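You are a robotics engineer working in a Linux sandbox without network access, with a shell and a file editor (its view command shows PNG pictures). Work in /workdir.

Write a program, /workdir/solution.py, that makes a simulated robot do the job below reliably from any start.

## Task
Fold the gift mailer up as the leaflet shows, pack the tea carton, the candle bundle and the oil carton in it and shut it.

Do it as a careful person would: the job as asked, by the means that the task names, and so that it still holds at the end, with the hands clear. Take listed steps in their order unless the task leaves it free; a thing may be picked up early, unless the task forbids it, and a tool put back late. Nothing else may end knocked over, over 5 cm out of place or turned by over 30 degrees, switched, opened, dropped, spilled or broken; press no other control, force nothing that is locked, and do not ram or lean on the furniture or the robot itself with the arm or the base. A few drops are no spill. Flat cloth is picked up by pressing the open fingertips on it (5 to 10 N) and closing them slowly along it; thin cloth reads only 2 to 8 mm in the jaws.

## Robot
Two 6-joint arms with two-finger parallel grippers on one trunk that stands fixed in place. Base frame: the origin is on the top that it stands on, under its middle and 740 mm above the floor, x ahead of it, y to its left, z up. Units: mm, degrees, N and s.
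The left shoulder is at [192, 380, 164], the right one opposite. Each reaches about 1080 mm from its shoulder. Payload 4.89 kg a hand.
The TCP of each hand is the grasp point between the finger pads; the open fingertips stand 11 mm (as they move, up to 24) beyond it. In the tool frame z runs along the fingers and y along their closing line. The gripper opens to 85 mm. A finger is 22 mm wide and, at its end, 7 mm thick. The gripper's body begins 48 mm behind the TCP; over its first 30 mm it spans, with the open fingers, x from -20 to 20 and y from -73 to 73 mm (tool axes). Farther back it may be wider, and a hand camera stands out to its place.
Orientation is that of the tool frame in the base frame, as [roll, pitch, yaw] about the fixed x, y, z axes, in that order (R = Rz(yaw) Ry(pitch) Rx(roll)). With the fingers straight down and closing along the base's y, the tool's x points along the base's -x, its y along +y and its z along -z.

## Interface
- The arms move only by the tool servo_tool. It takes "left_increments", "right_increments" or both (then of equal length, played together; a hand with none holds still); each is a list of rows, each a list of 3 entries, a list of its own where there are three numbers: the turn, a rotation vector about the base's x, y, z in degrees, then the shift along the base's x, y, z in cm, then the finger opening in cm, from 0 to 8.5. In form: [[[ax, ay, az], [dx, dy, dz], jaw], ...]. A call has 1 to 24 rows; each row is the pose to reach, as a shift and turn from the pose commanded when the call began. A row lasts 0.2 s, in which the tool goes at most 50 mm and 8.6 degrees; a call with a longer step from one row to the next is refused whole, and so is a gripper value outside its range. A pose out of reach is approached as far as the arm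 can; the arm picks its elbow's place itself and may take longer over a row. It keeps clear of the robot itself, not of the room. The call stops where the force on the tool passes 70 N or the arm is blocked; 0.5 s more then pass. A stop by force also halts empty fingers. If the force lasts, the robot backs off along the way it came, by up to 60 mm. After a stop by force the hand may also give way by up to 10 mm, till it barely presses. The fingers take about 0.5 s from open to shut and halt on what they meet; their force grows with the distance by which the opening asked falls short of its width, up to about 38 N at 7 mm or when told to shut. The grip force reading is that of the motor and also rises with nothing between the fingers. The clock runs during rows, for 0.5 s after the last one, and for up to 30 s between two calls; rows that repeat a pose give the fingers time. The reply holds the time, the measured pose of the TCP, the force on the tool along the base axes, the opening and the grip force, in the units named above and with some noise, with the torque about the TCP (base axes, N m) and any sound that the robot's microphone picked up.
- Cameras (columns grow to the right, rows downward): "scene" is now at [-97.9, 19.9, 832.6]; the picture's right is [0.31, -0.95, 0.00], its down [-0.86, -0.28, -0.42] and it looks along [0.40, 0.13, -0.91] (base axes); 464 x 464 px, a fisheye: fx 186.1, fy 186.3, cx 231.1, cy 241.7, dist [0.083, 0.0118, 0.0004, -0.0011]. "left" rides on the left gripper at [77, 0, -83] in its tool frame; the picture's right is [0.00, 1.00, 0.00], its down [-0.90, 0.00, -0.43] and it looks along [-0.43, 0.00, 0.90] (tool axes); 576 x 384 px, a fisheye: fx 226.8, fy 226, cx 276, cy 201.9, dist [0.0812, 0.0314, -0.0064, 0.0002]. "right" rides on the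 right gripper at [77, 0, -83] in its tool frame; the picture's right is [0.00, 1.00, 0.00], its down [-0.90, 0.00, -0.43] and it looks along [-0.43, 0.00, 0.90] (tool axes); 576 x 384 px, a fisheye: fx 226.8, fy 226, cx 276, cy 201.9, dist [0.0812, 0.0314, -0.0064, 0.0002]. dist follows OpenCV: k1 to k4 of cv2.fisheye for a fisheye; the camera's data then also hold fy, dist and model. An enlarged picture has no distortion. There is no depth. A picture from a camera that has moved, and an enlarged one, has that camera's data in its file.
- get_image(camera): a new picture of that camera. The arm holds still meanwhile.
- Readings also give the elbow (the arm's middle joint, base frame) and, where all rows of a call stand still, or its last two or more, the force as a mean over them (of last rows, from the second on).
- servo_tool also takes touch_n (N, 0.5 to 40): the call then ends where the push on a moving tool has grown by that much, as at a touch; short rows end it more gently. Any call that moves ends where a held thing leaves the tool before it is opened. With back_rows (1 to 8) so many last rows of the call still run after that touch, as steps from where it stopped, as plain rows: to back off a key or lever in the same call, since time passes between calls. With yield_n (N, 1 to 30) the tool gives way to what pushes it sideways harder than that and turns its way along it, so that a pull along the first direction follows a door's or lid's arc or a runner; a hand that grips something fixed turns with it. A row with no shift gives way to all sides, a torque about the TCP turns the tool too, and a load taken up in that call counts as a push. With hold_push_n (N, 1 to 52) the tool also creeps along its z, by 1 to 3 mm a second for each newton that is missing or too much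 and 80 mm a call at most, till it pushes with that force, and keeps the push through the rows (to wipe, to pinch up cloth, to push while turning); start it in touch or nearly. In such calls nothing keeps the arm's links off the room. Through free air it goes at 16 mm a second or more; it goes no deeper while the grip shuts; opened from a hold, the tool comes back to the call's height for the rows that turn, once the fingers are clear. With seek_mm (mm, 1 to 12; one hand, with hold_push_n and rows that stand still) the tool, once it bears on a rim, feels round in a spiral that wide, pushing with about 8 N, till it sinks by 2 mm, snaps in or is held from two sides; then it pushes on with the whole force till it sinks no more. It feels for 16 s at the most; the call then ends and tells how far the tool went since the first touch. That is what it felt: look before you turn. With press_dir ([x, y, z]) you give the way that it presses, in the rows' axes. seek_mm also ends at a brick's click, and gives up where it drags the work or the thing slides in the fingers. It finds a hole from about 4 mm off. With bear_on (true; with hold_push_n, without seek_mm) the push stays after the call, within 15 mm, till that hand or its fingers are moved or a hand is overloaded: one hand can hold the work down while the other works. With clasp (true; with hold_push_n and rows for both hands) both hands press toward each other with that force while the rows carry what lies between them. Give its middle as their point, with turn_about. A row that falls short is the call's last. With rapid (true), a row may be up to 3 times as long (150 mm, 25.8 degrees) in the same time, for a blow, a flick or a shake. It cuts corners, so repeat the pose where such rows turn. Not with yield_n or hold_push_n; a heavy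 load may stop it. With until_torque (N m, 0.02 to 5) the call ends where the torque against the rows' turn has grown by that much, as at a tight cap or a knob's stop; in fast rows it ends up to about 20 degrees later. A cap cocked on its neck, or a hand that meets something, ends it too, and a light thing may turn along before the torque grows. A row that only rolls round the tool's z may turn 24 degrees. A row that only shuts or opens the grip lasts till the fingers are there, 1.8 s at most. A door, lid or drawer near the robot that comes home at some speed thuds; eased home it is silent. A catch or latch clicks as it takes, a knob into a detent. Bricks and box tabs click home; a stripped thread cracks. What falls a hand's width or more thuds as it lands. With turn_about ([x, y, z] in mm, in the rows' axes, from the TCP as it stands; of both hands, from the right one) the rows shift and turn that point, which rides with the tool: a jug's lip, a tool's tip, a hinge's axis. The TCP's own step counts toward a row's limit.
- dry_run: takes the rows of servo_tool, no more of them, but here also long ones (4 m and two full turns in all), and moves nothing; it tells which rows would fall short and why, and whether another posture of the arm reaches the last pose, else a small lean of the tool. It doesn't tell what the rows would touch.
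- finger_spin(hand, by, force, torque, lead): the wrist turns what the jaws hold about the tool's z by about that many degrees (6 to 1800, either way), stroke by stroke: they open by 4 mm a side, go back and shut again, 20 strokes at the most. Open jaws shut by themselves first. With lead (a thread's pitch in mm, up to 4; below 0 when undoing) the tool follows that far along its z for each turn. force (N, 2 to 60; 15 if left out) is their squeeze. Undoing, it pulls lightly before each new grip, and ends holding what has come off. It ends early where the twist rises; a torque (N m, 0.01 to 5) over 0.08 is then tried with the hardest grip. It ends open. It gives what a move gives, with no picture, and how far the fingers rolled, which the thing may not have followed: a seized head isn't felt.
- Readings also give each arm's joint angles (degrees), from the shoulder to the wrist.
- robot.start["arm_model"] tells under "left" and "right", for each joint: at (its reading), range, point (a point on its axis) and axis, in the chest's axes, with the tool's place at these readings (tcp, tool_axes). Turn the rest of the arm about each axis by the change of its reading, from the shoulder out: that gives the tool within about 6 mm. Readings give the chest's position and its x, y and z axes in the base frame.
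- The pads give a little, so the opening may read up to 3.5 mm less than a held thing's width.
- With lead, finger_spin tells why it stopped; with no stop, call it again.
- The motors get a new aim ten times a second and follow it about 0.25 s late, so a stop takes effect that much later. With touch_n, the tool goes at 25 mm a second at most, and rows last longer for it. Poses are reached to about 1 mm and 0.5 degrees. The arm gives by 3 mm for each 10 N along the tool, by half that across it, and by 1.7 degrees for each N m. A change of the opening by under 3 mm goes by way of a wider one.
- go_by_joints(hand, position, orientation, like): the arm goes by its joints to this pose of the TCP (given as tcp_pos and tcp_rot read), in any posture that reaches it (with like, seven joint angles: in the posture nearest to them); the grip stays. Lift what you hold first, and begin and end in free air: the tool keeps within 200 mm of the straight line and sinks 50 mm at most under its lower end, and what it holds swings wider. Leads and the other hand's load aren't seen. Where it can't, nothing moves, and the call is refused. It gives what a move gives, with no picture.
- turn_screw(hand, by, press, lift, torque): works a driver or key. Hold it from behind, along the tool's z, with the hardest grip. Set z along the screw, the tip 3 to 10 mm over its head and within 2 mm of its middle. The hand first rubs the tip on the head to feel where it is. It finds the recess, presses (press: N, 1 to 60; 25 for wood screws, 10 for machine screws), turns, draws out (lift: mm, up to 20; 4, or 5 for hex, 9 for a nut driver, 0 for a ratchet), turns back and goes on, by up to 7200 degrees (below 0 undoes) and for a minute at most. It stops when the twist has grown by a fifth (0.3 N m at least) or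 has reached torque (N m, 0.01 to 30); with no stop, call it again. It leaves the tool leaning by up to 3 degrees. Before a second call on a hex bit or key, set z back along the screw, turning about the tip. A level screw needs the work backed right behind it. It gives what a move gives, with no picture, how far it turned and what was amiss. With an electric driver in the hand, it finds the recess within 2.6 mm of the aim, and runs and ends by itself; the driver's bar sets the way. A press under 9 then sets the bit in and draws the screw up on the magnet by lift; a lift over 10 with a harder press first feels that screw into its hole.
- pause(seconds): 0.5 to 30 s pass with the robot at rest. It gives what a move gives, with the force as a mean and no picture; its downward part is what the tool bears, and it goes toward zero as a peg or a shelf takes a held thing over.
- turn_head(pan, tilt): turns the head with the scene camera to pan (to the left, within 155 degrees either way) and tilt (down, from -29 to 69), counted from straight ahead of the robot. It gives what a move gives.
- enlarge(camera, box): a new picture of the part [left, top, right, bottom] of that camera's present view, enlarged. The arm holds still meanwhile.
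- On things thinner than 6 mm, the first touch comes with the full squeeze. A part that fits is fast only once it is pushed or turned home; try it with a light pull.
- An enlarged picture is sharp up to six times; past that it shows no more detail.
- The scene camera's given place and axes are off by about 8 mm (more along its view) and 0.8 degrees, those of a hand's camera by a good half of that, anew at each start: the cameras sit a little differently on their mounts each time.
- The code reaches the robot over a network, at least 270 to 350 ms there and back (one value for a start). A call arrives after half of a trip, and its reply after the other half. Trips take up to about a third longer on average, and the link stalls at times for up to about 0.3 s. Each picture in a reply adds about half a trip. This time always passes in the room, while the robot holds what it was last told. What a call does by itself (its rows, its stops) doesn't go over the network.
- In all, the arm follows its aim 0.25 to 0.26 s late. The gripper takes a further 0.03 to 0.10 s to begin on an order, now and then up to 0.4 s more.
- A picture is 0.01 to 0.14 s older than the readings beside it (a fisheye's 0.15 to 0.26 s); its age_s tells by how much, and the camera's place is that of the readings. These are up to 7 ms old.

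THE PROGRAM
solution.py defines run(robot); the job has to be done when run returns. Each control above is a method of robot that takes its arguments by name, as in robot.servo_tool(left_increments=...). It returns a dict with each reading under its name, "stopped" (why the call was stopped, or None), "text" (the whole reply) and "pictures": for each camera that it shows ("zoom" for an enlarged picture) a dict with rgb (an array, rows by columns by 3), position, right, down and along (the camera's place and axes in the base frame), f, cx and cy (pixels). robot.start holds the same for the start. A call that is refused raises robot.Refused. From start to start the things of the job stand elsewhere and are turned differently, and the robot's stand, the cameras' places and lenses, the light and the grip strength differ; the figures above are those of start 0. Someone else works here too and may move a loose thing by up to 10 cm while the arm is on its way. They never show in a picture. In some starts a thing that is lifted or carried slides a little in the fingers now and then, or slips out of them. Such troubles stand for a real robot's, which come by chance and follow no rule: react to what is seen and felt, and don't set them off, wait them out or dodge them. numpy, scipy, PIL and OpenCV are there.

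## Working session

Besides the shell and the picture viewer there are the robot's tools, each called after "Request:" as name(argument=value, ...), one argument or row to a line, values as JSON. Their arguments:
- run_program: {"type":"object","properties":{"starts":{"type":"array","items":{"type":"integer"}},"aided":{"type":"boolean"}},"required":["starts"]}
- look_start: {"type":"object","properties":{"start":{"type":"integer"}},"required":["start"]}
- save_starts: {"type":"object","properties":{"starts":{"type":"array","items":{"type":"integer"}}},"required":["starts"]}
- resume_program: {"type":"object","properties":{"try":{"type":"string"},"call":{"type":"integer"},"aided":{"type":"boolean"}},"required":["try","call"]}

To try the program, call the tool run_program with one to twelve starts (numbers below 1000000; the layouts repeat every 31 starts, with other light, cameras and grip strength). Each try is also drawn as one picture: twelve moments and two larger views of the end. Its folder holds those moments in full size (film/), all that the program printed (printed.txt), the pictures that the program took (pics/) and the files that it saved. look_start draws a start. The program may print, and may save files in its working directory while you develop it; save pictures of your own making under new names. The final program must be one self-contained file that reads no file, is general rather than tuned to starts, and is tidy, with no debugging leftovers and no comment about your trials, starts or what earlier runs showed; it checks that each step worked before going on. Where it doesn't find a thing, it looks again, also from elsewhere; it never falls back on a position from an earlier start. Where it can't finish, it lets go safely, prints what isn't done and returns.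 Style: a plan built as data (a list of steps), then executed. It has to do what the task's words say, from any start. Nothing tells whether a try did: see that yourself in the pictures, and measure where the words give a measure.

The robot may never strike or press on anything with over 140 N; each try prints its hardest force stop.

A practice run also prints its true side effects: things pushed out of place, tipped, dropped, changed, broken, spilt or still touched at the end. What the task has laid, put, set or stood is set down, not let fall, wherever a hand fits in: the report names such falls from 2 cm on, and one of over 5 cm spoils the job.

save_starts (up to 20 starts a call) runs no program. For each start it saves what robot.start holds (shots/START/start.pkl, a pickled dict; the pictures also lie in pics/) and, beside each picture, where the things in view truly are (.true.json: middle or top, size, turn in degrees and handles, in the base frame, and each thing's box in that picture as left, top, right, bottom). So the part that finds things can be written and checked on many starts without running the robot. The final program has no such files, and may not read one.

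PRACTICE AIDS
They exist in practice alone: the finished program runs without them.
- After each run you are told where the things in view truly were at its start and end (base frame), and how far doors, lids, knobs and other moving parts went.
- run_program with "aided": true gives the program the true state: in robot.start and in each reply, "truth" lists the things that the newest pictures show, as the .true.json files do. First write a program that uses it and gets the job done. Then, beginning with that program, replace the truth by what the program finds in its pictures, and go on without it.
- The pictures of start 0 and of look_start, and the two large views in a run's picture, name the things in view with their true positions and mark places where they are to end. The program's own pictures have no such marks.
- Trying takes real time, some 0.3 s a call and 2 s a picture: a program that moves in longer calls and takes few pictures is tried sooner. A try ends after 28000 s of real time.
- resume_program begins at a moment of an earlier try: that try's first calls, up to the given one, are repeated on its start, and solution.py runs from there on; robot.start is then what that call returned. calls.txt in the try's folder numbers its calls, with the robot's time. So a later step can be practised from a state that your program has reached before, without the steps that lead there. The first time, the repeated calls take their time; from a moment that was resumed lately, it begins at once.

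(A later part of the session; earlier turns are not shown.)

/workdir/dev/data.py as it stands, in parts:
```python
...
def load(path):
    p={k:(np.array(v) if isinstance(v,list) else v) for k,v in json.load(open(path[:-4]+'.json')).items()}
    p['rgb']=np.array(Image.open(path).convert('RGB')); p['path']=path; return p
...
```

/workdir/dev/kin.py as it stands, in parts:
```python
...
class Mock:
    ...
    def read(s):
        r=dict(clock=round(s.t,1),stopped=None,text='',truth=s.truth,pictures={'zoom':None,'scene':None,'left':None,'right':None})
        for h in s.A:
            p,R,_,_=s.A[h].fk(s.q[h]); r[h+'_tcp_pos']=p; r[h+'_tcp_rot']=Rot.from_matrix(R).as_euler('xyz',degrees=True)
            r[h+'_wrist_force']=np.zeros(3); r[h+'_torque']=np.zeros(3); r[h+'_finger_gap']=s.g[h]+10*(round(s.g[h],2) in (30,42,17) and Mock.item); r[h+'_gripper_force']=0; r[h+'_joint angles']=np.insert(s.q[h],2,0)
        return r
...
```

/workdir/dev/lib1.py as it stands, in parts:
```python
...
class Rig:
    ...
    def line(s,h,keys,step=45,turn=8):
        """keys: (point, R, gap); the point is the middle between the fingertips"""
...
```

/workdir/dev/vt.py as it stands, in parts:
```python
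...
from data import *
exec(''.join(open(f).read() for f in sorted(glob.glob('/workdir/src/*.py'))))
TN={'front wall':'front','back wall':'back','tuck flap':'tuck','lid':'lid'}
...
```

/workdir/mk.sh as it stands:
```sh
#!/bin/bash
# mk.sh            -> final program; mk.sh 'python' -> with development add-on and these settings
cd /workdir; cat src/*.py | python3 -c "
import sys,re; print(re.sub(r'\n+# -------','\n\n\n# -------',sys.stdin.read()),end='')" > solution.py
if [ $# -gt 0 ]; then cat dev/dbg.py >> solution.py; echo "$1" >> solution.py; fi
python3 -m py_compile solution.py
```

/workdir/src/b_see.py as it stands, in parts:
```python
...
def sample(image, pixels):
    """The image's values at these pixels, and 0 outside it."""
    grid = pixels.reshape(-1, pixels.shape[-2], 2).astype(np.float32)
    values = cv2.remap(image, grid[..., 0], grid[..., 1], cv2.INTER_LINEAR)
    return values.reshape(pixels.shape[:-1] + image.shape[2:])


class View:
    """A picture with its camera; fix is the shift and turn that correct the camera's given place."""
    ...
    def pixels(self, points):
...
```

```bash
cd /workdir; cat src/g_pack.py src/h_lid.py src/i_plan.py; cat dev/dbg.py
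```

```text
# ---------------------------------------------------------------- packing

# bridge: the widest gap in its colour, in cells; edges: where its outline lies, as a share of its height;
# grip: how far above its underside the fingertips take it. It is set down at place, tilted toward a heading
# so that the knuckles clear the walls.
Item = namedtuple('Item', 'name size colour bridge edges grip place tilt to')
CANDLES = Item('candle bundle', vec(110, 40, 21), yellow, 45, 0.3, 4.5, Frame(-20, -30, 0), 20, 90)
TEA = Item('tea carton', vec(104, 52, 19), green, 12, 0.5, 9, Frame(-20, 28, 0), 19, -90)
OIL = Item('oil carton', vec(78, 27, 24), purple, 12, 0.5, 10, Frame(63, 2, 90), 19, 180)
GOODS = CANDLES, TEA, OIL
# Places from which the left hand's camera overlooks the table beside the arm; the right hand mirrors them.
LOOKOUTS = [(270, 650), (380, 520), (70, 760), (330, 250)]
GROUND = 8


def overlook(job, items):
    """Look for these items with the hand cameras, first on the side where they or the mailer were seen."""
    found = {}
    side = job.last_seen.get(items[0].name, job.box).c[1]
    for hand in sorted(job.hands.values(), key=lambda hand: -hand.side * side):
        for x, y in LOOKOUTS:
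            spot = vec(x, y * hand.side, 240)
            hand.travel(Key(spot, aim(-90 * hand.side if y > 400 else 180), 85), 240)
            view = job.view(hand.name)
            for item in items:
                seen = find_item(view, item, spot, 380, GROUND)
                if seen and seen[1] < found.get(item.name, (None, 6))[1]:
                    found[item.name] = seen
            if len(found) == len(items):
                job.last_seen.update({name: seen[0] for name, seen in found.items()})
                return hand
        job.park(hand)
    raise Trouble('not seen: ' + ', '.join(item.name for item in items if item.name not in found))


def survey(job):
    """Find the mailer, the goods and what else stands about."""
    job.look()
    job.park(overlook(job, GOODS))
    job.look_round()
    job.clutter = Clutter(job.wide, np.array([job.last_seen[item.name](item.size * (a, b, 0) / 2)
                                              for item in GOODS for a in (-1, 1) for b in (-1, 1)]))
    job.site = choose_site(job.clutter)


def grasp_for(hand, place):
    """The item's frame, turned to suit the wrist, and the tool's pose in it: near the arm's base it leans away."""
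    out = place.c - hand.base
    place = max(place, Frame(*place.c[:2], place.yaw + 180), key=lambda frame: hand.ease(frame.key((0, 0, 0), aim(0))))
    return place, aim(0, 28 * ramp(norm(out), 285, 190), 180 * (place.R[:, 0] @ out < 0))


def clenched(key, width):
    """The same TCP with the fingers told to shut harder than on a thing of this width."""
    return key._replace(tip=key.tip + key.R[:, 2] * (tip_length(width - 10) - tip_length(width)), gap=width - 10)


def pick(job, item):
    """Take the item up; tell the hand and the tool's pose relative to the item."""
    place, width = job.last_seen[item.name], item.size[1]
    hand = job.hands[LEFT if place.c[1] > 0 else RIGHT]
    for _ in range(4):
        place, R = grasp_for(hand, place)
        hand.travel(place.key(Z * 15 - R[:, 2] * 110, R, width + 24), 150)
        job.rig.pause(0.5)
        seen = find_item(job.view(hand.name), item, place.c, 220, GROUND)
        if seen is None or seen[1] > 6:
            job.park(hand)
            overlook(job, [item])
            raise Trouble(f'the {item.name} has moved')
        before, place = place, grasp_for(hand, seen[0])[0]
        job.last_seen[item.name] = place
        if seen[1] < 2.5 and place.near(before, 12, 8):
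            break
    hand.go(place.key(Z * 45 - R[:, 2] * 5, R, width + 24))
    hand.go(place.key(Z * (droop(R) - 3), R, width + 24, 3), touch_n=3)
    ground = hand.tip[2] - droop(R)
    if ground > 12:
        raise Trouble(f'a finger came down on the {item.name}')
    hand.believe()
    key = place.key(Z * (ground + max(item.grip, droop(R) + 1)), R, width + 24)
    hand.go(key, key._replace(gap=width + 6), *[clenched(key, width)] * 3)
    if not width - 5 < hand.opening < width + 4:
        raise Trouble(f'the {item.name} is not between the fingers')
    return hand, R


def put_in(job, item):
    hand, grasp = pick(job, item)
    width = item.size[1]

    def key(box, half_turn, back, step):
        tilt, low_side = turn(toward(item.to + 90) * item.tilt), toward(item.to) * width / 2
        R = tilt @ turn(Z * (item.place.yaw + half_turn)) @ grasp
        tip = item.place.c + Z * CARD + low_side + tilt @ (Z * item.grip - low_side)
        return clenched(box.key(tip - R[:, 2] * back, R, width, step), width)

    half_turn = max(0, 180, key=lambda angle: hand.ease(key(job.box, angle, 0, 0)))
    try:
        hand.shift(Z * 25, 3, holding=True)
        beside = Key(job.box(-190 * hand.side, -20, 120), key(job.box, half_turn, 0, 0).R, width - 10, 40)
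        hand.go(*hand.route(beside._replace(tip=beside.tip - Z * 55), 60, 280), beside, holding=True)
        job.look()
        if not job.box.near(job.site.main, 110, 30):
            raise Trouble('the mailer has moved')
        hand.go(key(job.box, half_turn, 110, 40), key(job.box, half_turn, 75, 25), holding=True)
        hand.believe()
        hand.go(key(job.box, half_turn, 14, 15), touch_n=8, holding=True)
        hand.go(key(job.box, half_turn, -4, 3), touch_n=3, holding=True)
    finally:
        if hand.opening > width - 6 and hand.tip[2] > 30:
            put_aside(job, hand, item, grasp)
    if hand.opening < width - 6 or hand.opening > width + 6:
        raise Trouble(f'the {item.name} did not go in')
    here = Key(hand.tip + Z * 1.5, hand.R, width + 6)
    hand.go(*[here] * 4)
    hand.go(here._replace(tip=here.tip - here.R[:, 2] * 30, step=10), here._replace(tip=here.tip - here.R[:, 2] * 130))
    step_aside(job, hand.name)


def put_aside(job, hand, item, grasp):
    """Set what the hand holds down on the table beside the mailer."""
    width, place = item.size[1], Frame(280, 300 * hand.side, -90)
    place = grasp_for(hand, place)[0]
    hand.shift(-hand.R[:, 2] * max(0, 130 - hand.tip[2]), 4)
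    hand.go(*hand.route(place.key(Z * 50, grasp, width - 10, 30), 120, 280))
    hand.go(place.key(Z * 0, grasp, width - 10, 3), touch_n=3)
    hand.go(*[Key(hand.tip, hand.R, width + 20)] * 4)
    hand.lift_off()
    job.last_seen[item.name] = place


def is_packed(job, item):
    """Whether the item lies on the mailer's floor, clear of where the wings and the tuck flap go."""
    job.look()
    view = job.close_view([job.box(u, v, 20) for u in (-130, 130) for v in (-100, 100)], 4)
    seen = find_item(view, item, job.box.c, 130, CARD)
    if not seen:
        return False
    corners = job.box.local(seen[0](item.size * [(a, b, 0) for a in (-0.5, 0.5) for b in (-0.5, 0.5)]))
    return seen[1] < 8 and abs(corners[:, :2]).max(0)[0] < 86 and abs(corners[:, 1]).max() < 64

# ---------------------------------------------------------------- the lid
# Lid angles are slopes here: 0 lies flat behind the box, 90 stands upright, 180 is shut.

LID_HINGE, LID_LENGTH, WORKING_SLOPE = vec(0, 65, 69.4), 119.5, 58


def slope(angle):
    return vec(0, cos(angle), sin(angle))


def astride(hand, angle):
    """The tool with its wrist up that slope, closing across it, and its camera toward the hand's own side."""
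    return aim(90 + 90 * hand.side, 90 - angle, 90)


def on_tuck(box, hand, lid, tuck, gap=0, back=0, step=25):
    """The fingers astride the free edge of the tuck flap."""
    R = turn(slope(lid + tuck + 90) * 15 * hand.side) @ astride(hand, lid + tuck)
    return box.key(LID_HINGE + slope(lid) * LID_LENGTH + slope(lid + tuck) * 28 - R[:, 2] * back, R, gap, step)


def pinch_tuck(job, hand):
    lid, tuck = job.angles['back'] + job.angles['lid'], job.angles['tuck']
    hand.travel(job.box.key((-120 * hand.side, 150, 290), astride(hand, lid + tuck), 70), 290)
    box = job.hover(hand, on_tuck(Frame(0, 0, 0), hand, lid, tuck, 70, 82), 250)
    key = partial(on_tuck, box, hand, lid, tuck)
    hand.go(key(70), key(10), *[key(0)] * 3)
    hand.go(on_tuck(box, hand, WORKING_SLOPE, 0))


def fold_wing(job, side):
    """The other hand holds the lid by its tuck flap while this one folds the wing over."""
    hand, sign, out = side_hand(job, side)
    step_aside(job, side)
    pinch_tuck(job, hand.other)
    box, R, face = job.box, aim(20 * sign - 90, 40, out + 20 * sign), slope(WORKING_SLOPE + 90)

    def key(angle, radius=45, clear=0, step=14):
        along, onward = X * sign * cos(angle) + face * sin(angle), face * cos(angle) - X * sign * sin(angle)
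        point = LID_HINGE + slope(WORKING_SLOPE) * 66 + X * sign * 87 + along * radius - onward * (CARD / 2 + clear)
        return box.key(behind(point, onward, R), R, 0, step)

    hand.go(box.key((220 * sign, 60, 170), R), key(0, 110, 25, 30), key(0, 42, 22), *map(key, range(0, 81, 20)))
    hand.go(key(100), key(120), key(135), key(152, step=5))
    job.rig.pause(DWELL)
    hand.go(*map(key, (135, 115, 95, 75)), box.key((220 * sign, 30, 170), R))
    step_aside(job, side)
    hand.other.go(*[on_tuck(box, hand.other, WORKING_SLOPE, 0, 60, back) for back in (0, 82)],
                  box.key((-220 * sign, 120, 280), astride(hand.other, WORKING_SLOPE)))
    step_aside(job, hand.other.name)


def hold_wall(job, side):
    """Bear on the top of a side wall with both fingertips, well apart."""
    hand, sign, out = side_hand(job, side)
    R, gap = aim(out, 18, out), 55
    tip = vec(104 * sign, -22, 71)
    box = job.hover(hand, (tip + (40 * sign, 0, 70), R, gap), 190)
    hand.go(box.key(tip + Z * 25, R, gap))
    hand.lower(box.key(tip + Z * 6, R, gap, 10))
    job.holder = hand, None
    hand.press(30, 5, bear_on=True)
    if abs(hand.tip[2] - tip[2]) > 7 or hand.force[2] < 18:
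        raise Trouble('the hand does not bear on the wall')


def fold_tuck(job):
    hand = job.hands[RIGHT]
    pinch_tuck(job, hand)
    key = partial(on_tuck, job.box, hand)
    hand.go(*[key(WORKING_SLOPE + (30 - WORKING_SLOPE) * share, 125 * share) for share in np.linspace(0, 1, 9)[1:]])
    job.rig.pause(DWELL)
    hand.go(*[key(30 + 45 * share, 125 - 55 * share) for share in np.linspace(0, 1, 7)[1:]])
    hand.go(key(75, 70, 50), key(75, 70, 70), key(75, 70, 70, 57))


def shut_lid(job):
    """One finger tips the lid over, the other steers the tuck flap in behind the front wall."""
    hand, box = job.hands[RIGHT], job.box

    def on_lid(lid, wrist, gap=0, along=83.5, step=12):
        touch = LID_HINGE + slope(lid) * along - slope(lid + 90) * CARD / 2
        return box.key(touch + slope(wrist + 90) * gap / 2, astride(hand, wrist), gap, step)

    def on_both(lid, tuck):
        corner = LID_HINGE + slope(lid) * LID_LENGTH
        rear = corner - slope(lid) * 36 - slope(lid + 90) * CARD / 2
        front = corner + slope(lid + tuck) * 36 - slope(lid + tuck + 90) * CARD / 2
        return box.key((rear + front) / 2, astride(hand, lid + tuck / 2 - 90), norm(front - rear), 12)

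    hand.go(box.key((30, 20, 290), astride(hand, 100)), box.key((0, 150, 260), astride(hand, 75)),
            on_lid(46, 60, 0, 140, 30), on_lid(48, 60, 0, 98, 30))
    hand.go(*[on_lid(lid, 58, 0, 95) for lid in (60, 75, 90, 105, 115)])
    hand.go(on_lid(122, 58, 0, 88), on_lid(128, 62), on_lid(134, 68, 68))
    hand.go(*[on_both(138, tuck) for tuck in (80, 95, 105, 114)])
    hand.go(*[on_both(lid, 112) for lid in (145, 150, 155, 160)])
    hand.go(*[on_lid(lid, wrist, 65) for lid, wrist in ((160, 120), (160, 100), (162, 78), (170, 78), (177, 78))])
    hand.press(12, 6)
    hand.shift(Z * 60, 4)
    step_aside(job, RIGHT)
    job.release()

# ---------------------------------------------------------------- the plan

Step = namedtuple('Step', 'name acts check', defaults=(None,))
TRIES = 4

FRONT_HOLD = Hold(LEFT, (45, 25), aim(45, 27, 15))
BACK_HOLD = Hold(RIGHT, (-20, -28), aim(-90), ((-20, -37), aim(-90, 16, -90)))
LEFT_HOLD = Hold(LEFT, (-30, 0), aim(180, 18, 180))
RIGHT_HOLD = Hold(RIGHT, (30, 0), aim(0, 18, 0))
INNER_LEFT_HOLD = Hold(LEFT, (-45, 0), aim(180, 8, 180))


def act(function, *arguments):
    return lambda job: function(job, *arguments)


def shows(names, *rows):
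    """A check: of these states of these hinges, the picture shows the last."""
    states = [dict(zip(names, np.atleast_1d(row))) for row in rows]
    return lambda job: job.look(states) is states[-1]


def ear_step(side, end, hold):
    name = f"{side} {'back' if end > 0 else 'front'} ear"
    return Step(f'fold the {name} in', [to_main_site, act(hold_down, hold), act(fold_ear, side, end)],
                shows([name], -42, -10, 20, 45, 82))


def side_step(side, hold):
    return Step(f'raise the {side} wall and lock its tabs',
                [to_main_site, act(hold_down, hold), act(raise_side, side), act(roll_side, side)],
                shows([side + ' outer', side + ' top', side + ' inner'],
                      (0, 0, 0), (0, 0, 24), (39, 0, 25), (51, 20, 45), (51, 42, 65), (90, 82, 97)))


def pack_step(item):
    return Step(f'pack the {item.name}', [Job.release, to_main_site, act(put_in, item)], act(is_packed, item))


def wing_step(side):
    return Step(f'fold the {side} wing in', [to_main_site, act(fold_wing, side)], shows([side + ' wing'], 0, 30, 60, 90))


PLAN = [
    Step('set the camera right', [calibrate]),
    Step('find the mailer and the goods', [survey]),
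    Step('raise the front wall', [bring_within_reach, act(hold_down, FRONT_HOLD), raise_front, Job.release],
         shows(['front', 'left front ear', 'right front ear'], 0 * Z, (18, 0, 0), (40, 0, 0), (60, 0, 0), (83, -10, -10))),
    Step('raise the back wall', [to_back_site, act(hold_down, BACK_HOLD), raise_back, Job.release],
         shows(['back', 'lid', 'tuck', 'left back ear', 'right back ear'],
               (0, 0, 0, 0, 0), (0, 0, 15, 0, 0), (45, 0, 10, 0, 0), (65, -15, 8, -15, -15), (86, -30, 6, -42, -42))),
    ear_step(RIGHT, 1, LEFT_HOLD),
    ear_step(RIGHT, -1, LEFT_HOLD),
    ear_step(LEFT, 1, RIGHT_HOLD),
    ear_step(LEFT, -1, RIGHT_HOLD),
    side_step(LEFT, RIGHT_HOLD),
    side_step(RIGHT, INNER_LEFT_HOLD),
    *map(pack_step, GOODS),
    wing_step(RIGHT),
    wing_step(LEFT),
    Step('tuck the flap in and shut the lid', [to_main_site, act(hold_wall, LEFT), fold_tuck, shut_lid],
         shows(['lid', 'tuck'], (-30, 6), (-28, 70), (0, 70), (25, 70), (50, 70), (70, 80), (92, 88))),
]


def carry_out(job, step):
    """Do a step till its check passes; after a trouble the hands withdraw, and it begins with a fresh look."""
    troubled = False
    for _ in range(TRIES):
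        try:
            if troubled and step.check and step.check(job):
                return True
            for action in step.acts:
                action(job)
            if not step.check or step.check(job):
                return True
            troubled = False
            print(f'It did not work to {step.name}.')
        except Trouble as trouble:
            troubled = True
            print(f'Trouble while trying to {step.name}: {trouble}.')
            job.withdraw()
    return False


def run(robot):
    job = Job(robot)
    for number, step in enumerate(PLAN):
        if not carry_out(job, step):
            print('Not done: ' + '; '.join(left.name for left in PLAN[number:]) + '.')
            break
    else:
        print('The mailer is folded, packed and shut.')
    job.withdraw()


# ================= development add-on
import json,builtins
_log=open('log.txt','w',buffering=1)
def print(*a):
    builtins.print(*a,file=_log)
    if str(a[0]).startswith(('Not done','The mailer','Trouble','It did')): builtins.print(*a)
TN={'front wall':'front','back wall':'back','tuck flap':'tuck','lid':'lid'}
for _s in SIDES:
    for _a,_b in (('front ear',)*2,('back ear',)*2,('lid wing','wing'),('outer wall','outer'),('wall top','top'),('inner wall','inner')): TN[f'{_s} {_a}']=f'{_s} {_b}'
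class D: T={}; n=-1; job=None; verbose=0; film=0; first=None; last=None; fix=None; setup=None; tag=''
def _note(r):
    D.n+=1
    for t in r.get('truth') or []: D.T[t['name'].replace('gift mailer ','')]=dict(t,n=D.n)
def tbox():
    t=D.T['gift mailer']; return Frame(*t['centre'][:2],t['yaw'])
def hinges(all=True):
    ab=lambda n:''.join(w[0] for w in TN[n].replace('wing','G').split()).upper()
    return ' '.join(f"{ab(n)}{t['now']:.0f}" for n,t in sorted(D.T.items()) if n in TN and (all or t['n']==D.n) and abs(t['now'])>0.5 and abs(t['now']-D.shown.get(n,0))>2.5 and not D.shown.update({n:t['now']}))
D.shown={}
def state():
    if 'gift mailer' not in D.T: return ''
    m=D.T['gift mailer']; return f"{m['centre'][0]:.0f},{m['centre'][1]:.0f},y{m['yaw']:.0f}"+(f" t{m['tilt']}" if m['tilt'] else '')+' '+hinges()
def goods():
    if 'gift mailer' not in D.T: return ''
    B=tbox(); return ' | '.join(f"{n[:3]} {np.round(B.local(vec(*t['centre']))).astype(int).tolist()} y{wrap(t['yaw']-B.yaw):.0f} t{t['tilt']}" for n,t in D.T.items() if n in [i.name for i in GOODS] and norm(B.local(vec(*t['centre'])))<200)
_call=Rig.call
def call(self,control,**k):
    r=_call(self,control,**k); _note(r)
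    for a,b in r.items():
        if 'out of reach' in a: print(f'  [{D.n}] SHORT',a[:5],str(b)[:110])
    if r.get('stopped') and 'as much as was asked' not in r['stopped']: print(f'  [{D.n}] STOP',r['stopped'][:100])
    if r.get('heard'): print(f'  [{D.n}] heard',r['heard'])
    if r.get('pictures') and control in('enlarge','get_image') and r.get('truth'):
        j=D.job; json.dump(dict(tag=D.tag,cam='zoom' if control=='enlarge' else k['camera'],truth=r['truth'],fix=j.fixes,angles=j.angles,box=None if j.box is None else j.box.row,read={a:b for a,b in self.reading.items() if 'tcp' in a or 'gap' in a}),open(f'snap_{D.n:03d}.json','w'),default=lambda a:np.asarray(a).tolist())
    if D.film and control=='servo_tool' and D.job.box is not None:
        D.job.close_view([D.job.box(u,v,z) for u in(-D.film,D.film) for v in(-100,180) for z in(0,150)],5)
    if D.verbose and control=='servo_tool' and D.job.box is not None:
        B=D.job.box; o=f"  [{D.n}]"
        for h in self.hands.values():
            if h.name+'_increments' in k or D.verbose>1: o+=f" {h.name[0].upper()}:{','.join('%.0f'%x for x in B.local(h.tip))} F({','.join('%.0f'%x for x in h.force@B.R)}) g{h.opening:.0f}"
        print(o,'touch'*bool(r['stopped']),'|',state())
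    return r
Rig.call=call
_look=Job.look
def look(self,states=({},)):
    n=D.n; s=_look(self,states); e=(self.box.row-tbox().row) if 'gift mailer' in D.T else 0*Z; e[2]=wrap(e[2])
    if len(states)>1 or abs(e).max()>2.5 or D.n>n+1 or not D.T: print(f"  [{D.n}] look{D.n-n} err {e.round(1).tolist() if D.T else self.box.row.round().tolist()} {[int(a) for a in s.values()]} | {state()}")
    return s
Job.look=look
_plan=plan_push
def plan_push(*a):
    r=_plan(*a); print(f'  [{D.n}] push',*r,'from',a[0].row.round().tolist()); return r
_find=find_item
def find_item(view,item,*a):
    r=_find(view,item,*a); t=D.T.get(item.name)
    if r is None: print(f'  [{D.n}] no',item.name[:3])
    elif t:
        e=r[0].row-(*t['centre'][:2],t['yaw']); e[2]=(e[2]+90)%180-90
        if D.verbose or abs(e).max()>5 or r[1]>2.5: print(f'  [{D.n}] find',item.name[:3],e.round(0).tolist(),round(r[1],1))
    return r
_out=carry_out
def carry_out(job,step):
    D.tag=step.name; ok=_out(job,step); print(f"[{D.n}] t={job.rig.reading['clock']:.0f} {'ok' if ok else 'FAILED'} {step.name}",goods() if 'pack' in step.name or 'shut' in step.name else [f.round(1 if c!=SCENE else 2).tolist() for c,f in job.fixes.items()] if 'camera' in step.name else '')
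    return ok
_init=Job.__init__
def init(self,robot):
    _init(self,robot); D.job=self; _note(robot.start)
Job.__init__=init
_run=run
def run(robot):
    names=[s.name for s in PLAN]; idx=lambda w:[i for i,n in enumerate(names) if w in n][0]
    if D.last: del PLAN[idx(D.last)+1:]
    if D.first:
        def resume(job):
            job.fixes=dict(zip(job.fixes,np.array(D.fix))); job.wide=job.view(SCENE).sort_colours(); job.box=tbox()
            job.angles.update({TN[n]:t['now'] for n,t in D.T.items() if n in TN and abs(t['now'])>2})
            job.last_seen={i.name:Frame(*D.T[i.name]['centre'][:2],D.T[i.name]['yaw']) for i in GOODS if i.name in D.T}
            for h in job.hands.values():
                if h.gap<1.5: h.gap=0
            job.clutter=Clutter(job.wide,[]); job.site=choose_site(job.clutter)
            if D.setup: D.setup(job)
        PLAN[:idx(D.first)]=[Step('resume',[resume])]
    _run(robot)
```

```bash
cd /workdir; cat dev/vt.py | head -40; cat dev/data.py | head -30; ls shots/0 shots/0/pics; cat > /tmp/t1.py <<'E'
import sys,pickle,glob
exec(''.join(open(f).read() for f in sorted(glob.glob('/workdir/src/*.py'))))
ims=[]
for s in range(31):
    st=pickle.load(open(f'/workdir/shots/{s}/start.pkl','rb'))
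    v=View(st['pictures']['scene'])
    xs=np.arange(800,-400,-5.); ys=np.arange(900,-900,-5.)
    g=np.stack(np.meshgrid(xs,ys,[0.],indexing='ij'),-1)[:,:,0]
    im=sample(v.rgb,v.pixels(g)).clip(0,255).astype(np.uint8).copy()
    for x in (300,400,500): cv2.line(im,(0,int((800-x)/5)),(10,int((800-x)/5)),(255,0,0),1); cv2.line(im,(170,int((800-x)/5)),(190,int((800-x)/5)),(255,0,0),1)
    cv2.putText(im,str(s),(5,20),0,0.7,(0,255,255),2)
    ims.append(im)
ims.append(0*ims[0])
from PIL import Image
for k in range(2):
    Image.fromarray(np.vstack([np.hstack(ims[k*16+i*4:k*16+i*4+4]) for i in range(4)])).save(f'/tmp/top{k}.png')
E
python3 /tmp/t1.py
```

```text
import sys; sys.path.insert(0,'/workdir/dev')
from data import *
exec(''.join(open(f).read() for f in sorted(glob.glob('/workdir/src/*.py'))))
TN={'front wall':'front','back wall':'back','tuck flap':'tuck','lid':'lid'}
for s in SIDES:
    for a,b in (('front ear',)*2,('back ear',)*2,('lid wing','wing'),('outer wall','outer'),('wall top','top'),('inner wall','inner')): TN[f'{s} {a}']=f'{s} {b}'
def truth(s,prev=None):
    A=dict(prev or {n:0. for n in NAMES[1:]}); F=None; cs=[]
    for t in s['truth']:
        n=t['name'].replace('gift mailer ','')
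        if n=='gift mailer': F=Frame(*t['centre'][:2],t['yaw'])
        if n in TN: A[TN[n]]=t['now']; cs.append((TN[n],t))
    if F is not None and cs:
        ys=[]
        for n,t in cs:
            if PANELS[n].parent=='floor' or n in('lid','tuck') or 'top' in n or 'inner' in n: ys.append(wrap(heading(t['axis'])-(PANELS[n].heading-90)-F.yaw))
        def res(x):
            pl=panel_places(Frame(*x),A); r=[x[:2]-F.c[:2],[(x[2]-F.yaw)]]
            for n,t in cs:
                R_,tt=pl[n]; P=PANELS[n]; d=R_.T@(np.array(t['pivot'])-tt); r.append([d@toward(P.heading)-P.hinge])
                if n in('front','back','lid','tuck'): r.append([d[0]])
                elif 'ear' not in n and 'wing' not in n: r.append([d[1]])
            return np.concatenate(r)
        F=Frame(*least_squares(res,F.row,loss='soft_l1').x)
    return F,A
def draw(view,shape,k=2):
    a=cv2.resize(view.picture['rgb'],None,fx=k,fy=k,interpolation=cv2.INTER_CUBIC); m=shape.merit(view)
    a[cv2.resize(view.open,None,fx=k,fy=k)<0.5]//=2
    for p,al,sh,rim,mm,sc in zip(shape.pixels,shape.along,shape.shown,shape.rim,m,shape.scale):
        if sh:
            q=[tuple(np.round((((p+al*s*sc*3)+0.5)*k-0.5)*16).astype(int)) for s in(-1,1)]
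            cv2.line(a,*q,(255,0,0) if mm<0 else (0,255,0) if rim else (0,200,255),1,cv2.LINE_AA,4)
    return a
def tippose(s,h):
    T=np.array(s['read'][h+'_tcp_pos']); Rr=Rotation.from_euler('xyz',s['read'][h+'_tcp_rot'],degrees=True).as_matrix(); return T+Rr[:,2]*23.9,Rr
def calib(D,verbose=True):
    S=[]
    for p,s in D:
        if s['tag'].startswith('finger'):
            v=View(p); tip,Rr=tippose(s,s['tag'].split()[1]); q=fingertips_seen(v,tip,Rr)
import glob,json,numpy as np,os
from PIL import Image
def load(path):
    p={k:(np.array(v) if isinstance(v,list) else v) for k,v in json.load(open(path[:-4]+'.json')).items()}
    p['rgb']=np.array(Image.open(path).convert('RGB')); p['path']=path; return p
def shots(run):
    """(picture, snap) pairs, matched from the end"""
    d=f'/workdir/runs/{run}'; S=[json.load(open(f)) for f in sorted(glob.glob(d+'/snap_*.json'))]
    P=[f for f in sorted(glob.glob(d+'/pics/*.png')) if not os.path.basename(f).startswith('000')]
    kind=lambda s:'scene' if s['tag']=='wide' else ('left','right') if s['tag'] in('calib','hand') else 'zoom'
    out=[]
    for s in S[::-1]:
        while P and os.path.basename(P[-1])[4:-4] not in kind(s): P.pop()
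        if P: out.append((load(P.pop()),s))
    return out[::-1]
shots/0:
pics
start.pkl

shots/0/pics:
000_left.json
000_left.png
000_left.true.json
000_right.json
000_right.png
000_right.true.json
000_scene.json
000_scene.png
000_scene.true.json
```

View /tmp/top0.png

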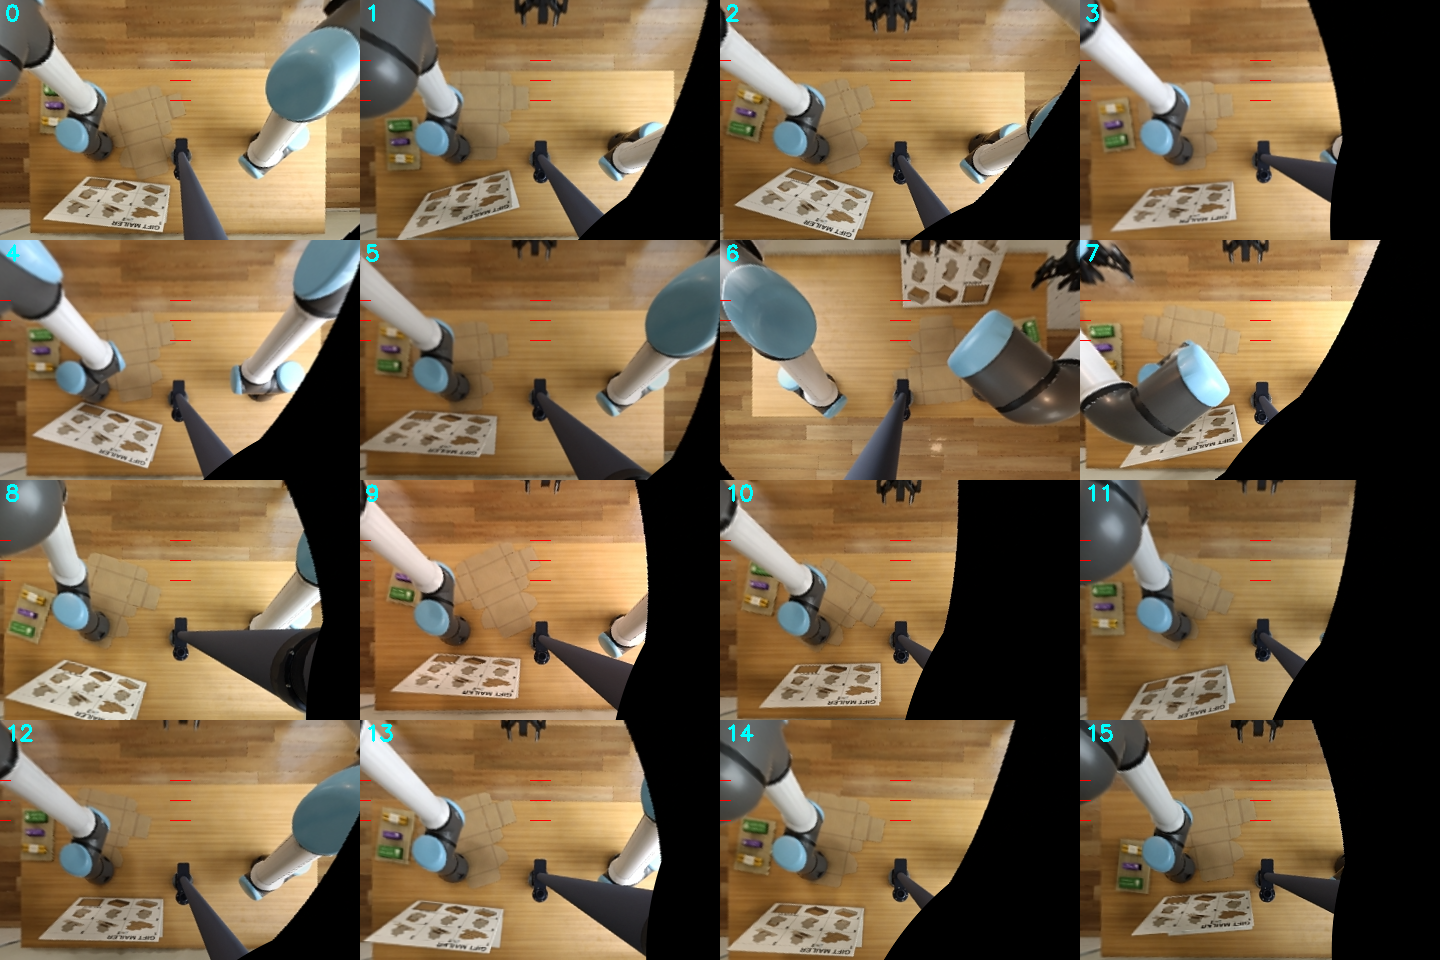

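View /tmp/top1.png

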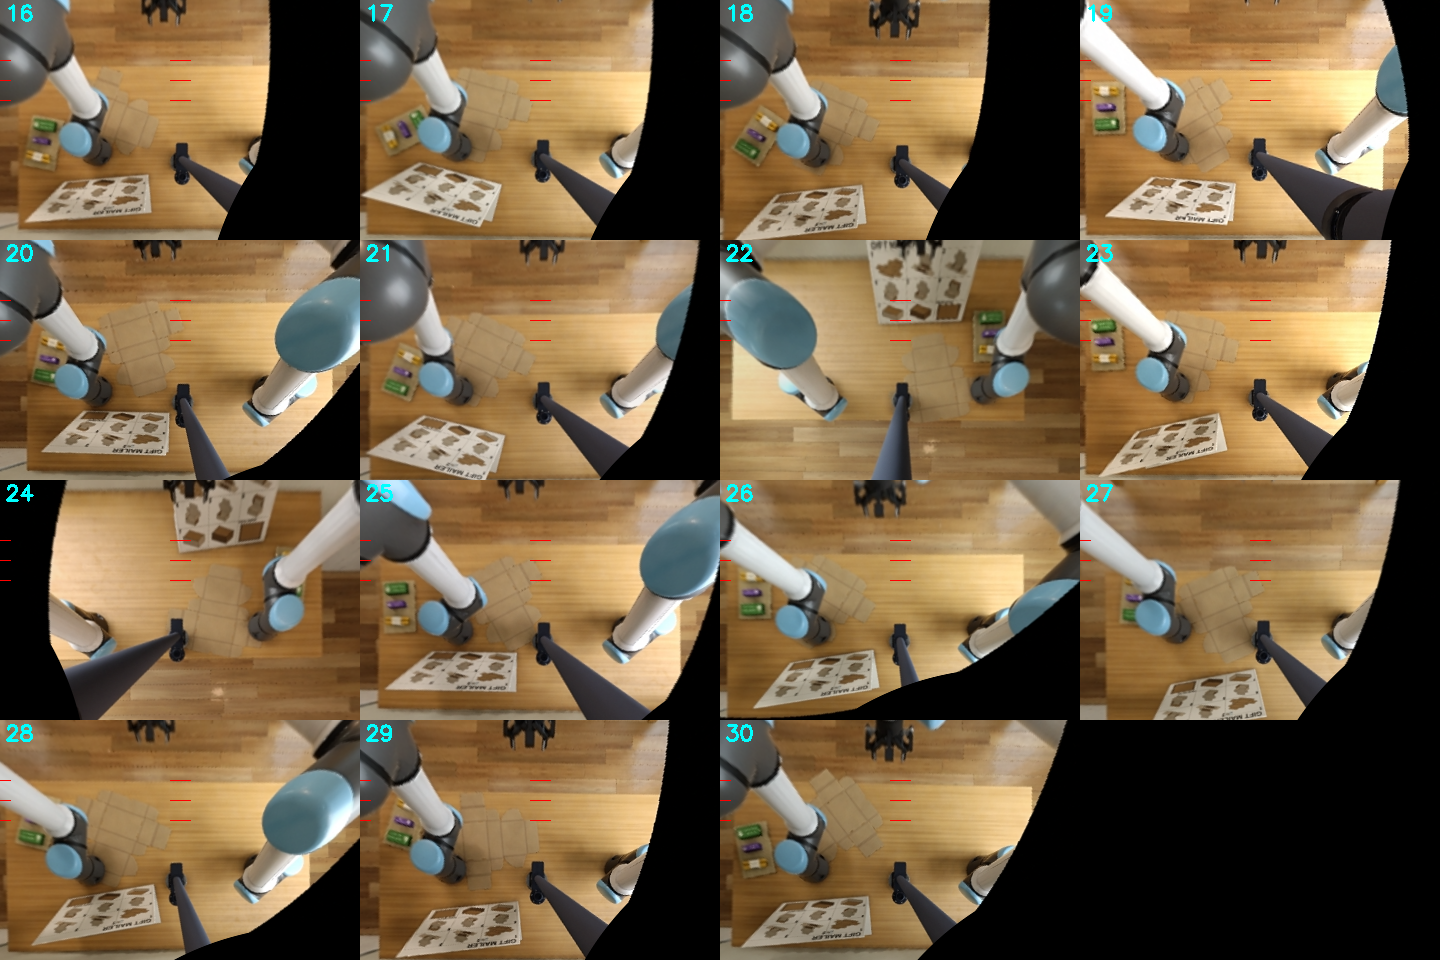

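```bash
cd /workdir; cat runs/068_start27/log.txt | cut -c1-200 | head -60; sed -n 140,170p runs/068_start27/calls.txt | cut -c1-160; ls runs/068_start27/film runs/068_start27/pics | tr '\n' ' '
```

```text
[27] t=45 ok set the camera right [[3.19, -0.65, 14.21, -0.08, -0.21, 0.41], [1.2, -3.6, 1.7, 0.1, 0.0, -0.0], [1.9, -2.3, 1.4, 0.1, 0.0, -0.0]]
  [31] look4 err [0.5, -0.7, -0.0] [] | 200,227,y113 
[36] t=64 ok find the mailer and the goods 
  [36] push left (152-92j) 180 320.0 from [201.0, 226.0, 113.0]
  [48] look3 err [0.3, -0.1, 0.3] [] | 209,120,y86 
  [48] push left (152-92j) 180 224.0 from [209.0, 120.0, 86.0]
  [60] look3 err [0.2, 0.2, -0.4] [] | 179,31,y63 
  [60] push left (205+56j) 270 96.0 from [179.0, 31.0, 63.0]
  [69] push left (205+56j) 270 96.0 from [184.0, 23.0, 59.0]
  [108] look3 err [-0.4, 0.5, 0.2] [83, -10, -10] | 198,-16,y41 
[108] t=247 ok raise the front wall 
  [121] look3 err [-1.0, 0.1, 0.1] [] | 292,-18,y0 
  [125] look3 err [-0.7, 0.2, 0.2] [] | 292,-18,y0 F87 LFE-15 RFE-15
  [132] look3 err [-0.6, -0.7, 0.2] [] | 292,-17,y0 F78
  [156] look3 err [-0.5, 0.3, -0.3] [86, -30, 6, -42, -42] | 294,-18,y0 
[156] t=375 ok raise the back wall 
  [164] heard thud, thud
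Trouble while trying to fold the right back ear in: the mailer is not where it was.
Trouble while trying to fold the right back ear in: the mailer is nowhere to be seen.
Trouble while trying to fold the right back ear in: the mailer is nowhere to be seen.
Trouble while trying to fold the right back ear in: the mailer is nowhere to be seen.
[240] t=559 FAILED fold the right back ear in 
Not done: fold the right back ear in; fold the right front ear in; fold the left back ear in; fold the left front ear in; raise the left wall and lock its tabs; raise the right wall and lock its tabs;
140 322.3 s servo_tool
141 324.0 s servo_tool
142 329.6 s servo_tool
143 334.5 s servo_tool
144 339.2 s servo_tool
145 344.6 s servo_tool
146 346.2 s servo_tool
147 352.1 s pause
148 354.8 s servo_tool
149 359.6 s servo_tool
150 364.7 s servo_tool
151 366.6 s servo_tool
152 373.1 s servo_tool
153 375.0 s servo_tool
154 375.5 s enlarge
155 376.4 s enlarge
156 378.7 s enlarge
157 385.3 s servo_tool
158 385.7 s enlarge
159 387.1 s servo_tool
160 390.1 s servo_tool
161 392.2 s servo_tool
162 396.8 s servo_tool
163 399.4 s servo_tool
164 405.8 s servo_tool
165 407.0 s servo_tool
166 407.4 s enlarge
167 408.1 s enlarge
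168 410.5 s enlarge
169 412.1 s turn_head
170 412.6 s get_image
runs/068_start27/film: 00_0s.png 01_23s.png 02_53s.png 03_78s.png 04_109s.png 05_142s.png 06_210s.png 07_276s.png 08_345s.png 09_413s.png 10_522s.png 11_574s.png  runs/068_start27/pics: 000_left.json 000_left.png 000_right.json 000_right.png 000_scene.json 000_scene.png 005_scene.json 005_scene.png 009_zoom.json 009_zoom.png 010_left.json 010_left.png 011_zoom.json 011_zoom.png 012_right.json 012_right.png 016_zoom.json 016_zoom.png 017_left.json 017_left.png 018_zoom.json 018_zoom.png 019_right.json 019_right.png 023_zoom.json 023_zoom.png 024_zoom.json 024_zoom.png 028_zoom.json 028_zoom.png 029_zoom.json 029_zoom.png 033_scene.json 033_scene.png 035_scene.json 035_scene.png 036_zoom.json 036_zoom.png 038_zoom.json 038_zoom.png 040_left.json 040_left.png 044_scene.json 044_scene.png 058_zoom.json 058_zoom.png 059_zoom.json 059_zoom.png 060_zoom.json 060_zoom.png 074_zoom.json 074_zoom.png 075_zoom.json 075_zoom.png 076_zoom.json 076_zoom.png 087_zoom.json 087_zoom.png 098_zoom.json 098_zoom.png 102_zoom.json 102_zoom.png 108_zoom.json 108_zoom.png 132_zoom.json 132_zoom.png 133_zoom.json 133_zoom.png 134_zoom.json 134_zoom.png 138_zoom.json 138_zoom.png 147_zoom.json 147_zoom.png 148_zoom.json 148_zoom.png 149_zoom.json 149_zoom.png 151_zoom.json 151_zoom.png 152_zoom.json 152_zoom.png 153_zoom.json 153_zoom.png 159_zoom.json 159_zoom.png 160_zoom.json 160_zoom.png 161_zoom.json 161_zoom.png 187_zoom.json 187_zoom.png 188_zoom.json 188_zoom.png 189_zoom.json 189_zoom.png 192_zoom.json 192_zoom.png 201_zoom.json 201_zoom.png 202_zoom.json 202_zoom.png 203_zoom.json 203_zoom.png 205_scene.json 205_scene.png 206_zoom.json 206_zoom.png 207_zoom.json 207_zoom.png 208_zoom.json 208_zoom.png 209_zoom.json 209_zoom.png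 210_zoom.json 210_zoom.png 211_zoom.json 211_zoom.png 213_scene.json 213_scene.png 214_zoom.json 214_zoom.png 215_zoom.json 215_zoom.png 216_zoom.json 216_zoom.png 217_zoom.json 217_zoom.png 218_zoom.json 218_zoom.png 219_zoom.json 219_zoom.png 221_scene.json 221_scene.png 222_zoom.json 222_zoom.png 223_zoom.json 223_zoom.png 224_zoom.json 224_zoom.png 225_zoom.json 225_zoom.png 226_zoom.json 226_zoom.png 227_zoom.json 227_zoom.png 229_scene.json 229_scene.png 230_zoom.json 230_zoom.png 231_zoom.json 231_zoom.png 232_zoom.json 232_zoom.png 233_zoom.json 233_zoom.png 234_zoom.json 234_zoom.png 235_zoom.json 235_zoom.png 237_scene.json 237_scene.png 238_zoom.json 238_zoom.png 239_zoom.json 239_zoom.png 240_zoom.json 240_zoom.png 241_zoom.json 241_zoom.png 242_zoom.json 242_zoom.png 243_zoom.json 243_zoom.png 245_scene.json 245_scene.png 246_zoom.json 246_zoom.png 247_zoom.json 247_zoom.png 248_zoom.json 248_zoom.png 249_zoom.json 249_zoom.png 250_zoom.json 250_zoom.png 251_zoom.json 251_zoom.png 253_scene.json 253_scene.png 254_zoom.json 254_zoom.png 255_zoom.json 255_zoom.png 256_zoom.json 256_zoom.png 257_zoom.json 257_zoom.png 258_zoom.json 258_zoom.png 259_zoom.json 259_zoom.png 261_scene.json 261_scene.png 262_zoom.json 262_zoom.png 263_zoom.json 263_zoom.png 264_zoom.json 264_zoom.png 265_zoom.json 265_zoom.png 266_zoom.json 266_zoom.png 267_zoom.json 267_zoom.png 269_scene.json 269_scene.png 270_zoom.json 270_zoom.png 271_zoom.json 271_zoom.png 272_zoom.json 272_zoom.png 273_zoom.json 273_zoom.png 274_zoom.json 274_zoom.png 275_zoom.json 275_zoom.png 
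```

```bash
cd /workdir; cat > /tmp/t2.py <<'E'
import sys; sys.path.insert(0,'/workdir/dev')
from vt import *
from PIL import Image
fix=np.array([3.19,-0.65,14.21,-0.08,-0.21,0.41])
ims=[]
for f in ('044_scene','189_zoom','201_zoom','213_scene'):
    v=View(load(f'/workdir/runs/068_start27/pics/{f}.png'),fix)
    xs=np.arange(700,-100,-2.); ys=np.arange(500,-500,-2.)
    g=np.stack(np.meshgrid(xs,ys,[0.],indexing='ij'),-1)[:,:,0]
    im=sample(v.rgb,v.pixels(g)).clip(0,255).astype(np.uint8).copy()
    for x in (300,350,400,500): cv2.line(im,(480,int((700-x)/2)),(500,int((700-x)/2)),(255,0,0),1)
    ims.append(im)
Image.fromarray(np.vstack([np.hstack(ims[:2]),np.hstack(ims[2:])])).save('/tmp/s.png')
E
python3 /tmp/t2.py
```

```text
(no output)
```

View /tmp/s.png

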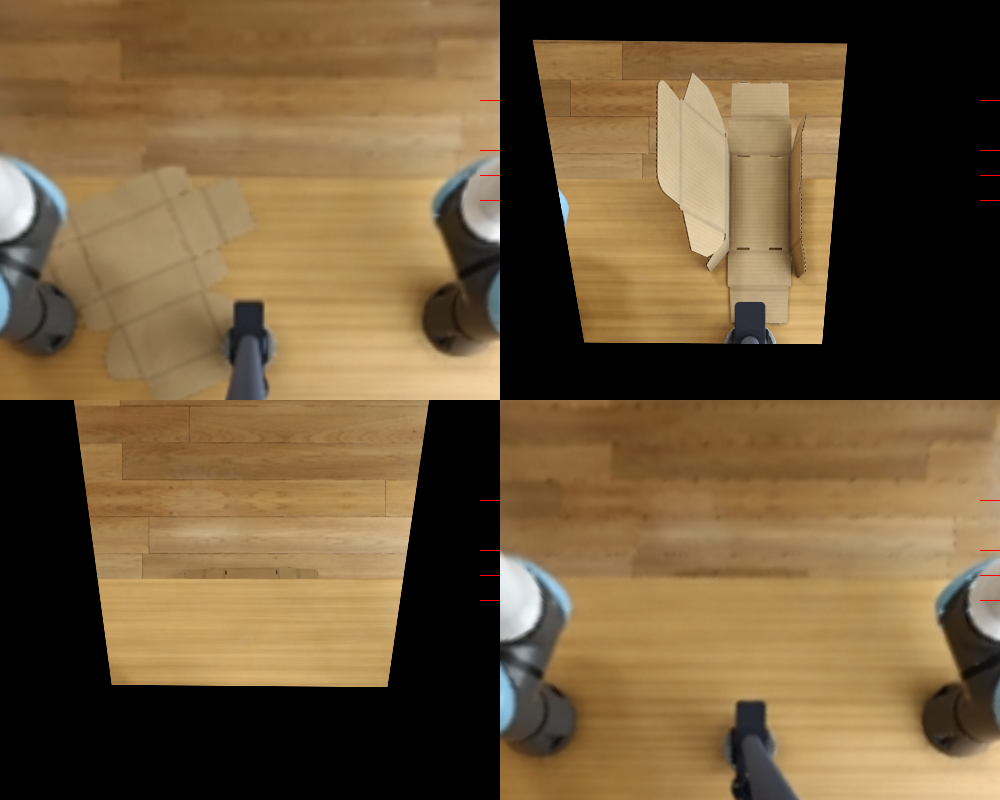

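```bash
cd /workdir; head -22 runs/068_start5/log.txt | cut -c1-160; ./mk.sh "D.first='raise the front'; D.last='raise the front'; D.verbose=1; TRIES=1; D.fix=[[-1.67,3.21,-8.25,-0.33,-0.09,0.2],[1.1,-2.8,2.2,0.1,0,0],[0.2,5.5,-1.3,-0.1,0,0]]
PLAN[2]=PLAN[2]._replace(acts=[lambda job:[(push(job,*plan_push(job.box,job.clutter)),job.look()) for _ in range(4)]],check=None)"
```

```text
[27] t=45 ok set the camera right [[-1.67, 3.21, -8.25, -0.33, -0.09, 0.2], [1.1, -2.8, 2.2, 0.1, 0.0, -0.0], [0.2, 5.5, -1.3, -0.1, 0.0, -0.0]]
  [31] look4 err [0.3, 0.1, -0.1] [] | 247,394,y96 
[36] t=62 ok find the mailer and the goods 
  [36] push left (152-92j) 180 96.0 from [247.0, 394.0, 96.0]
  [46] look3 err [0.5, -0.5, -0.2] [] | 247,381,y93 
  [46] push left (205+56j) 270 256.0 from [248.0, 381.0, 93.0]
  [58] look3 err [0.1, -1.0, 0.4] [] | 258,373,y87 
  [58] push left (205+56j) 270 224.0 from [258.0, 372.0, 87.0]
  [68] push left (205+56j) 270 224.0 from [262.0, 369.0, 85.0]
  [78] push left (205+56j) 270 192.0 from [268.0, 365.0, 82.0]
  [90] look3 err [-0.2, -1.1, 0.3] [] | 277,358,y77 
  [90] push left (205+56j) 270 160.0 from [277.0, 357.0, 77.0]
  [101] push left (238+0j) 180 64.0 from [290.0, 340.0, 69.0]
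  [109] push left (205+56j) 270 128.0 from [262.0, 289.0, 62.0]
  [120] look3 err [-0.7, -0.9, -0.5] [] | 270,276,y56 
  [120] push left (205+56j) 270 64.0 from [269.0, 275.0, 55.0]
  [129] push left (205+56j) 270 64.0 from [271.0, 271.0, 54.0]
Trouble while trying to raise the front wall: the blank does not come within reach.
  [139] look1 err [-0.9, -0.7, -0.3] [0, 0, 0] | 278,244,y42 
  [166] look1 err [-1.1, -0.4, 0.4] [83, -10, -10] | 277,246,y40 
[166] t=369 ok raise the front wall 
  [205] look1 err [-0.7, 0.1, 0.2] [86, -30, 6, -42, -42] | 292,-15,y-1 
```

Request:
resume_program(
  try="068_start5",
  call=36,
  aided=true,
)

```text
start 5: the program ran to its end; ended at 162 s after 43 calls; force stops 0; side effects: none; picture: runs/070_start5/film.png
truly, at the start (base frame, mm): gift mailer middle [247.0, 394.0, 2.0], turned 96.0 degrees; tea carton middle [161.0, 732.0, 18.0], turned 86.0 degrees; gift mailer inside top [243.0, 394.0, 3.0], turned 96.0 degrees; candle bundle middle [320.0, 716.0, 18.0], turned 81.0 degrees; oil carton middle [240.0, 724.0, 20.0], turned 86.0 degrees; order board middle [245.0, 723.0, 4.0], turned 84.0 degrees; gift mailer left inner wall middle [269.0, 189.0, 2.0], turned to 0.0 degrees (shut 90.0, open 0.0); gift mailer left front ear middle [354.0, 282.0, 2.0], turned to -0.0 degrees (shut 90.0, open 0.0); gift mailer left wall top middle [265.0, 225.0, 2.0], turned to 0.0 degrees (shut 90.0, open 0.0); gift mailer left outer wall middle [261.0, 263.0, 2.0], turned to 0.0 degrees (shut 90.0, open 0.0); gift mailer right inner wall middle [226.0, 600.0, 2.0], turned to 0.0 degrees (shut 90.0, open 0.0)
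truly, at the end (base frame, mm): gift mailer middle [275.0, 374.0, 2.0], turned 82.0 degrees; tea carton middle [161.0, 732.0, 18.0], turned 86.0 degrees; gift mailer inside top [271.0, 375.0, 3.0], turned 82.0 degrees; candle bundle middle [320.0, 716.0, 18.0], turned 81.0 degrees; oil carton middle [240.0, 724.0, 20.0], turned 86.0 degrees; order board middle [245.0, 723.0, 4.0], turned 84.0 degrees; gift mailer right inner wall middle [303.0, 579.0, 2.0], turned to 0.1 degrees (shut 90.0, open 0.0); gift mailer right wall top middle [298.0, 542.0, 2.0], turned to -0.0 degrees (shut 90.0, open 0.0); gift mailer right outer wall middle [293.0, 505.0, 2.0], turned to 0.0 degrees (shut 90.0, open 0.0); gift mailer right front ear middle [385.0, 483.0, 2.0], turned to 0.0 degrees (shut 90.0, open 0.0)
truly, parts that move: gift mailer left inner wall turns from 90 (shut) to 0 (open) degrees: 0 at the start, 0 to 0 on the way, 0 at the end; gift mailer left front ear turns from 90 (shut) to 0 (open) degrees: -0 at the start, -0 to -0 on the way, -0 at the end; gift mailer left wall top turns from 90 (shut) to 0 (open) degrees: 0 at the start, 0 to 0 on the way, 0 at the end; gift mailer left outer wall turns from 90 (shut) to 0 (open) degrees: 0 at the start, 0 to 0 on the way, 0 at the end; gift mailer right inner wall turns from 90 (shut) to 0 (open) degrees: 0 at the start, 0 to 0.1 on the way, 0.1 at the end; gift mailer right wall top turns from 90 (shut) to 0 (open) degrees: 0 at the start, -0.1 to 0 on the way, -0 at the end; gift mailer right front ear turns from 90 (shut) to 0 (open) degrees: -0 at the start, -0 to -0 on the way, 0 at the end; gift mailer right outer wall turns from 90 (shut) to 0 (open) degrees: 0 at the start, 0 to 0 on the way, 0 at the end
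The mailer is folded, packed and shut.
```

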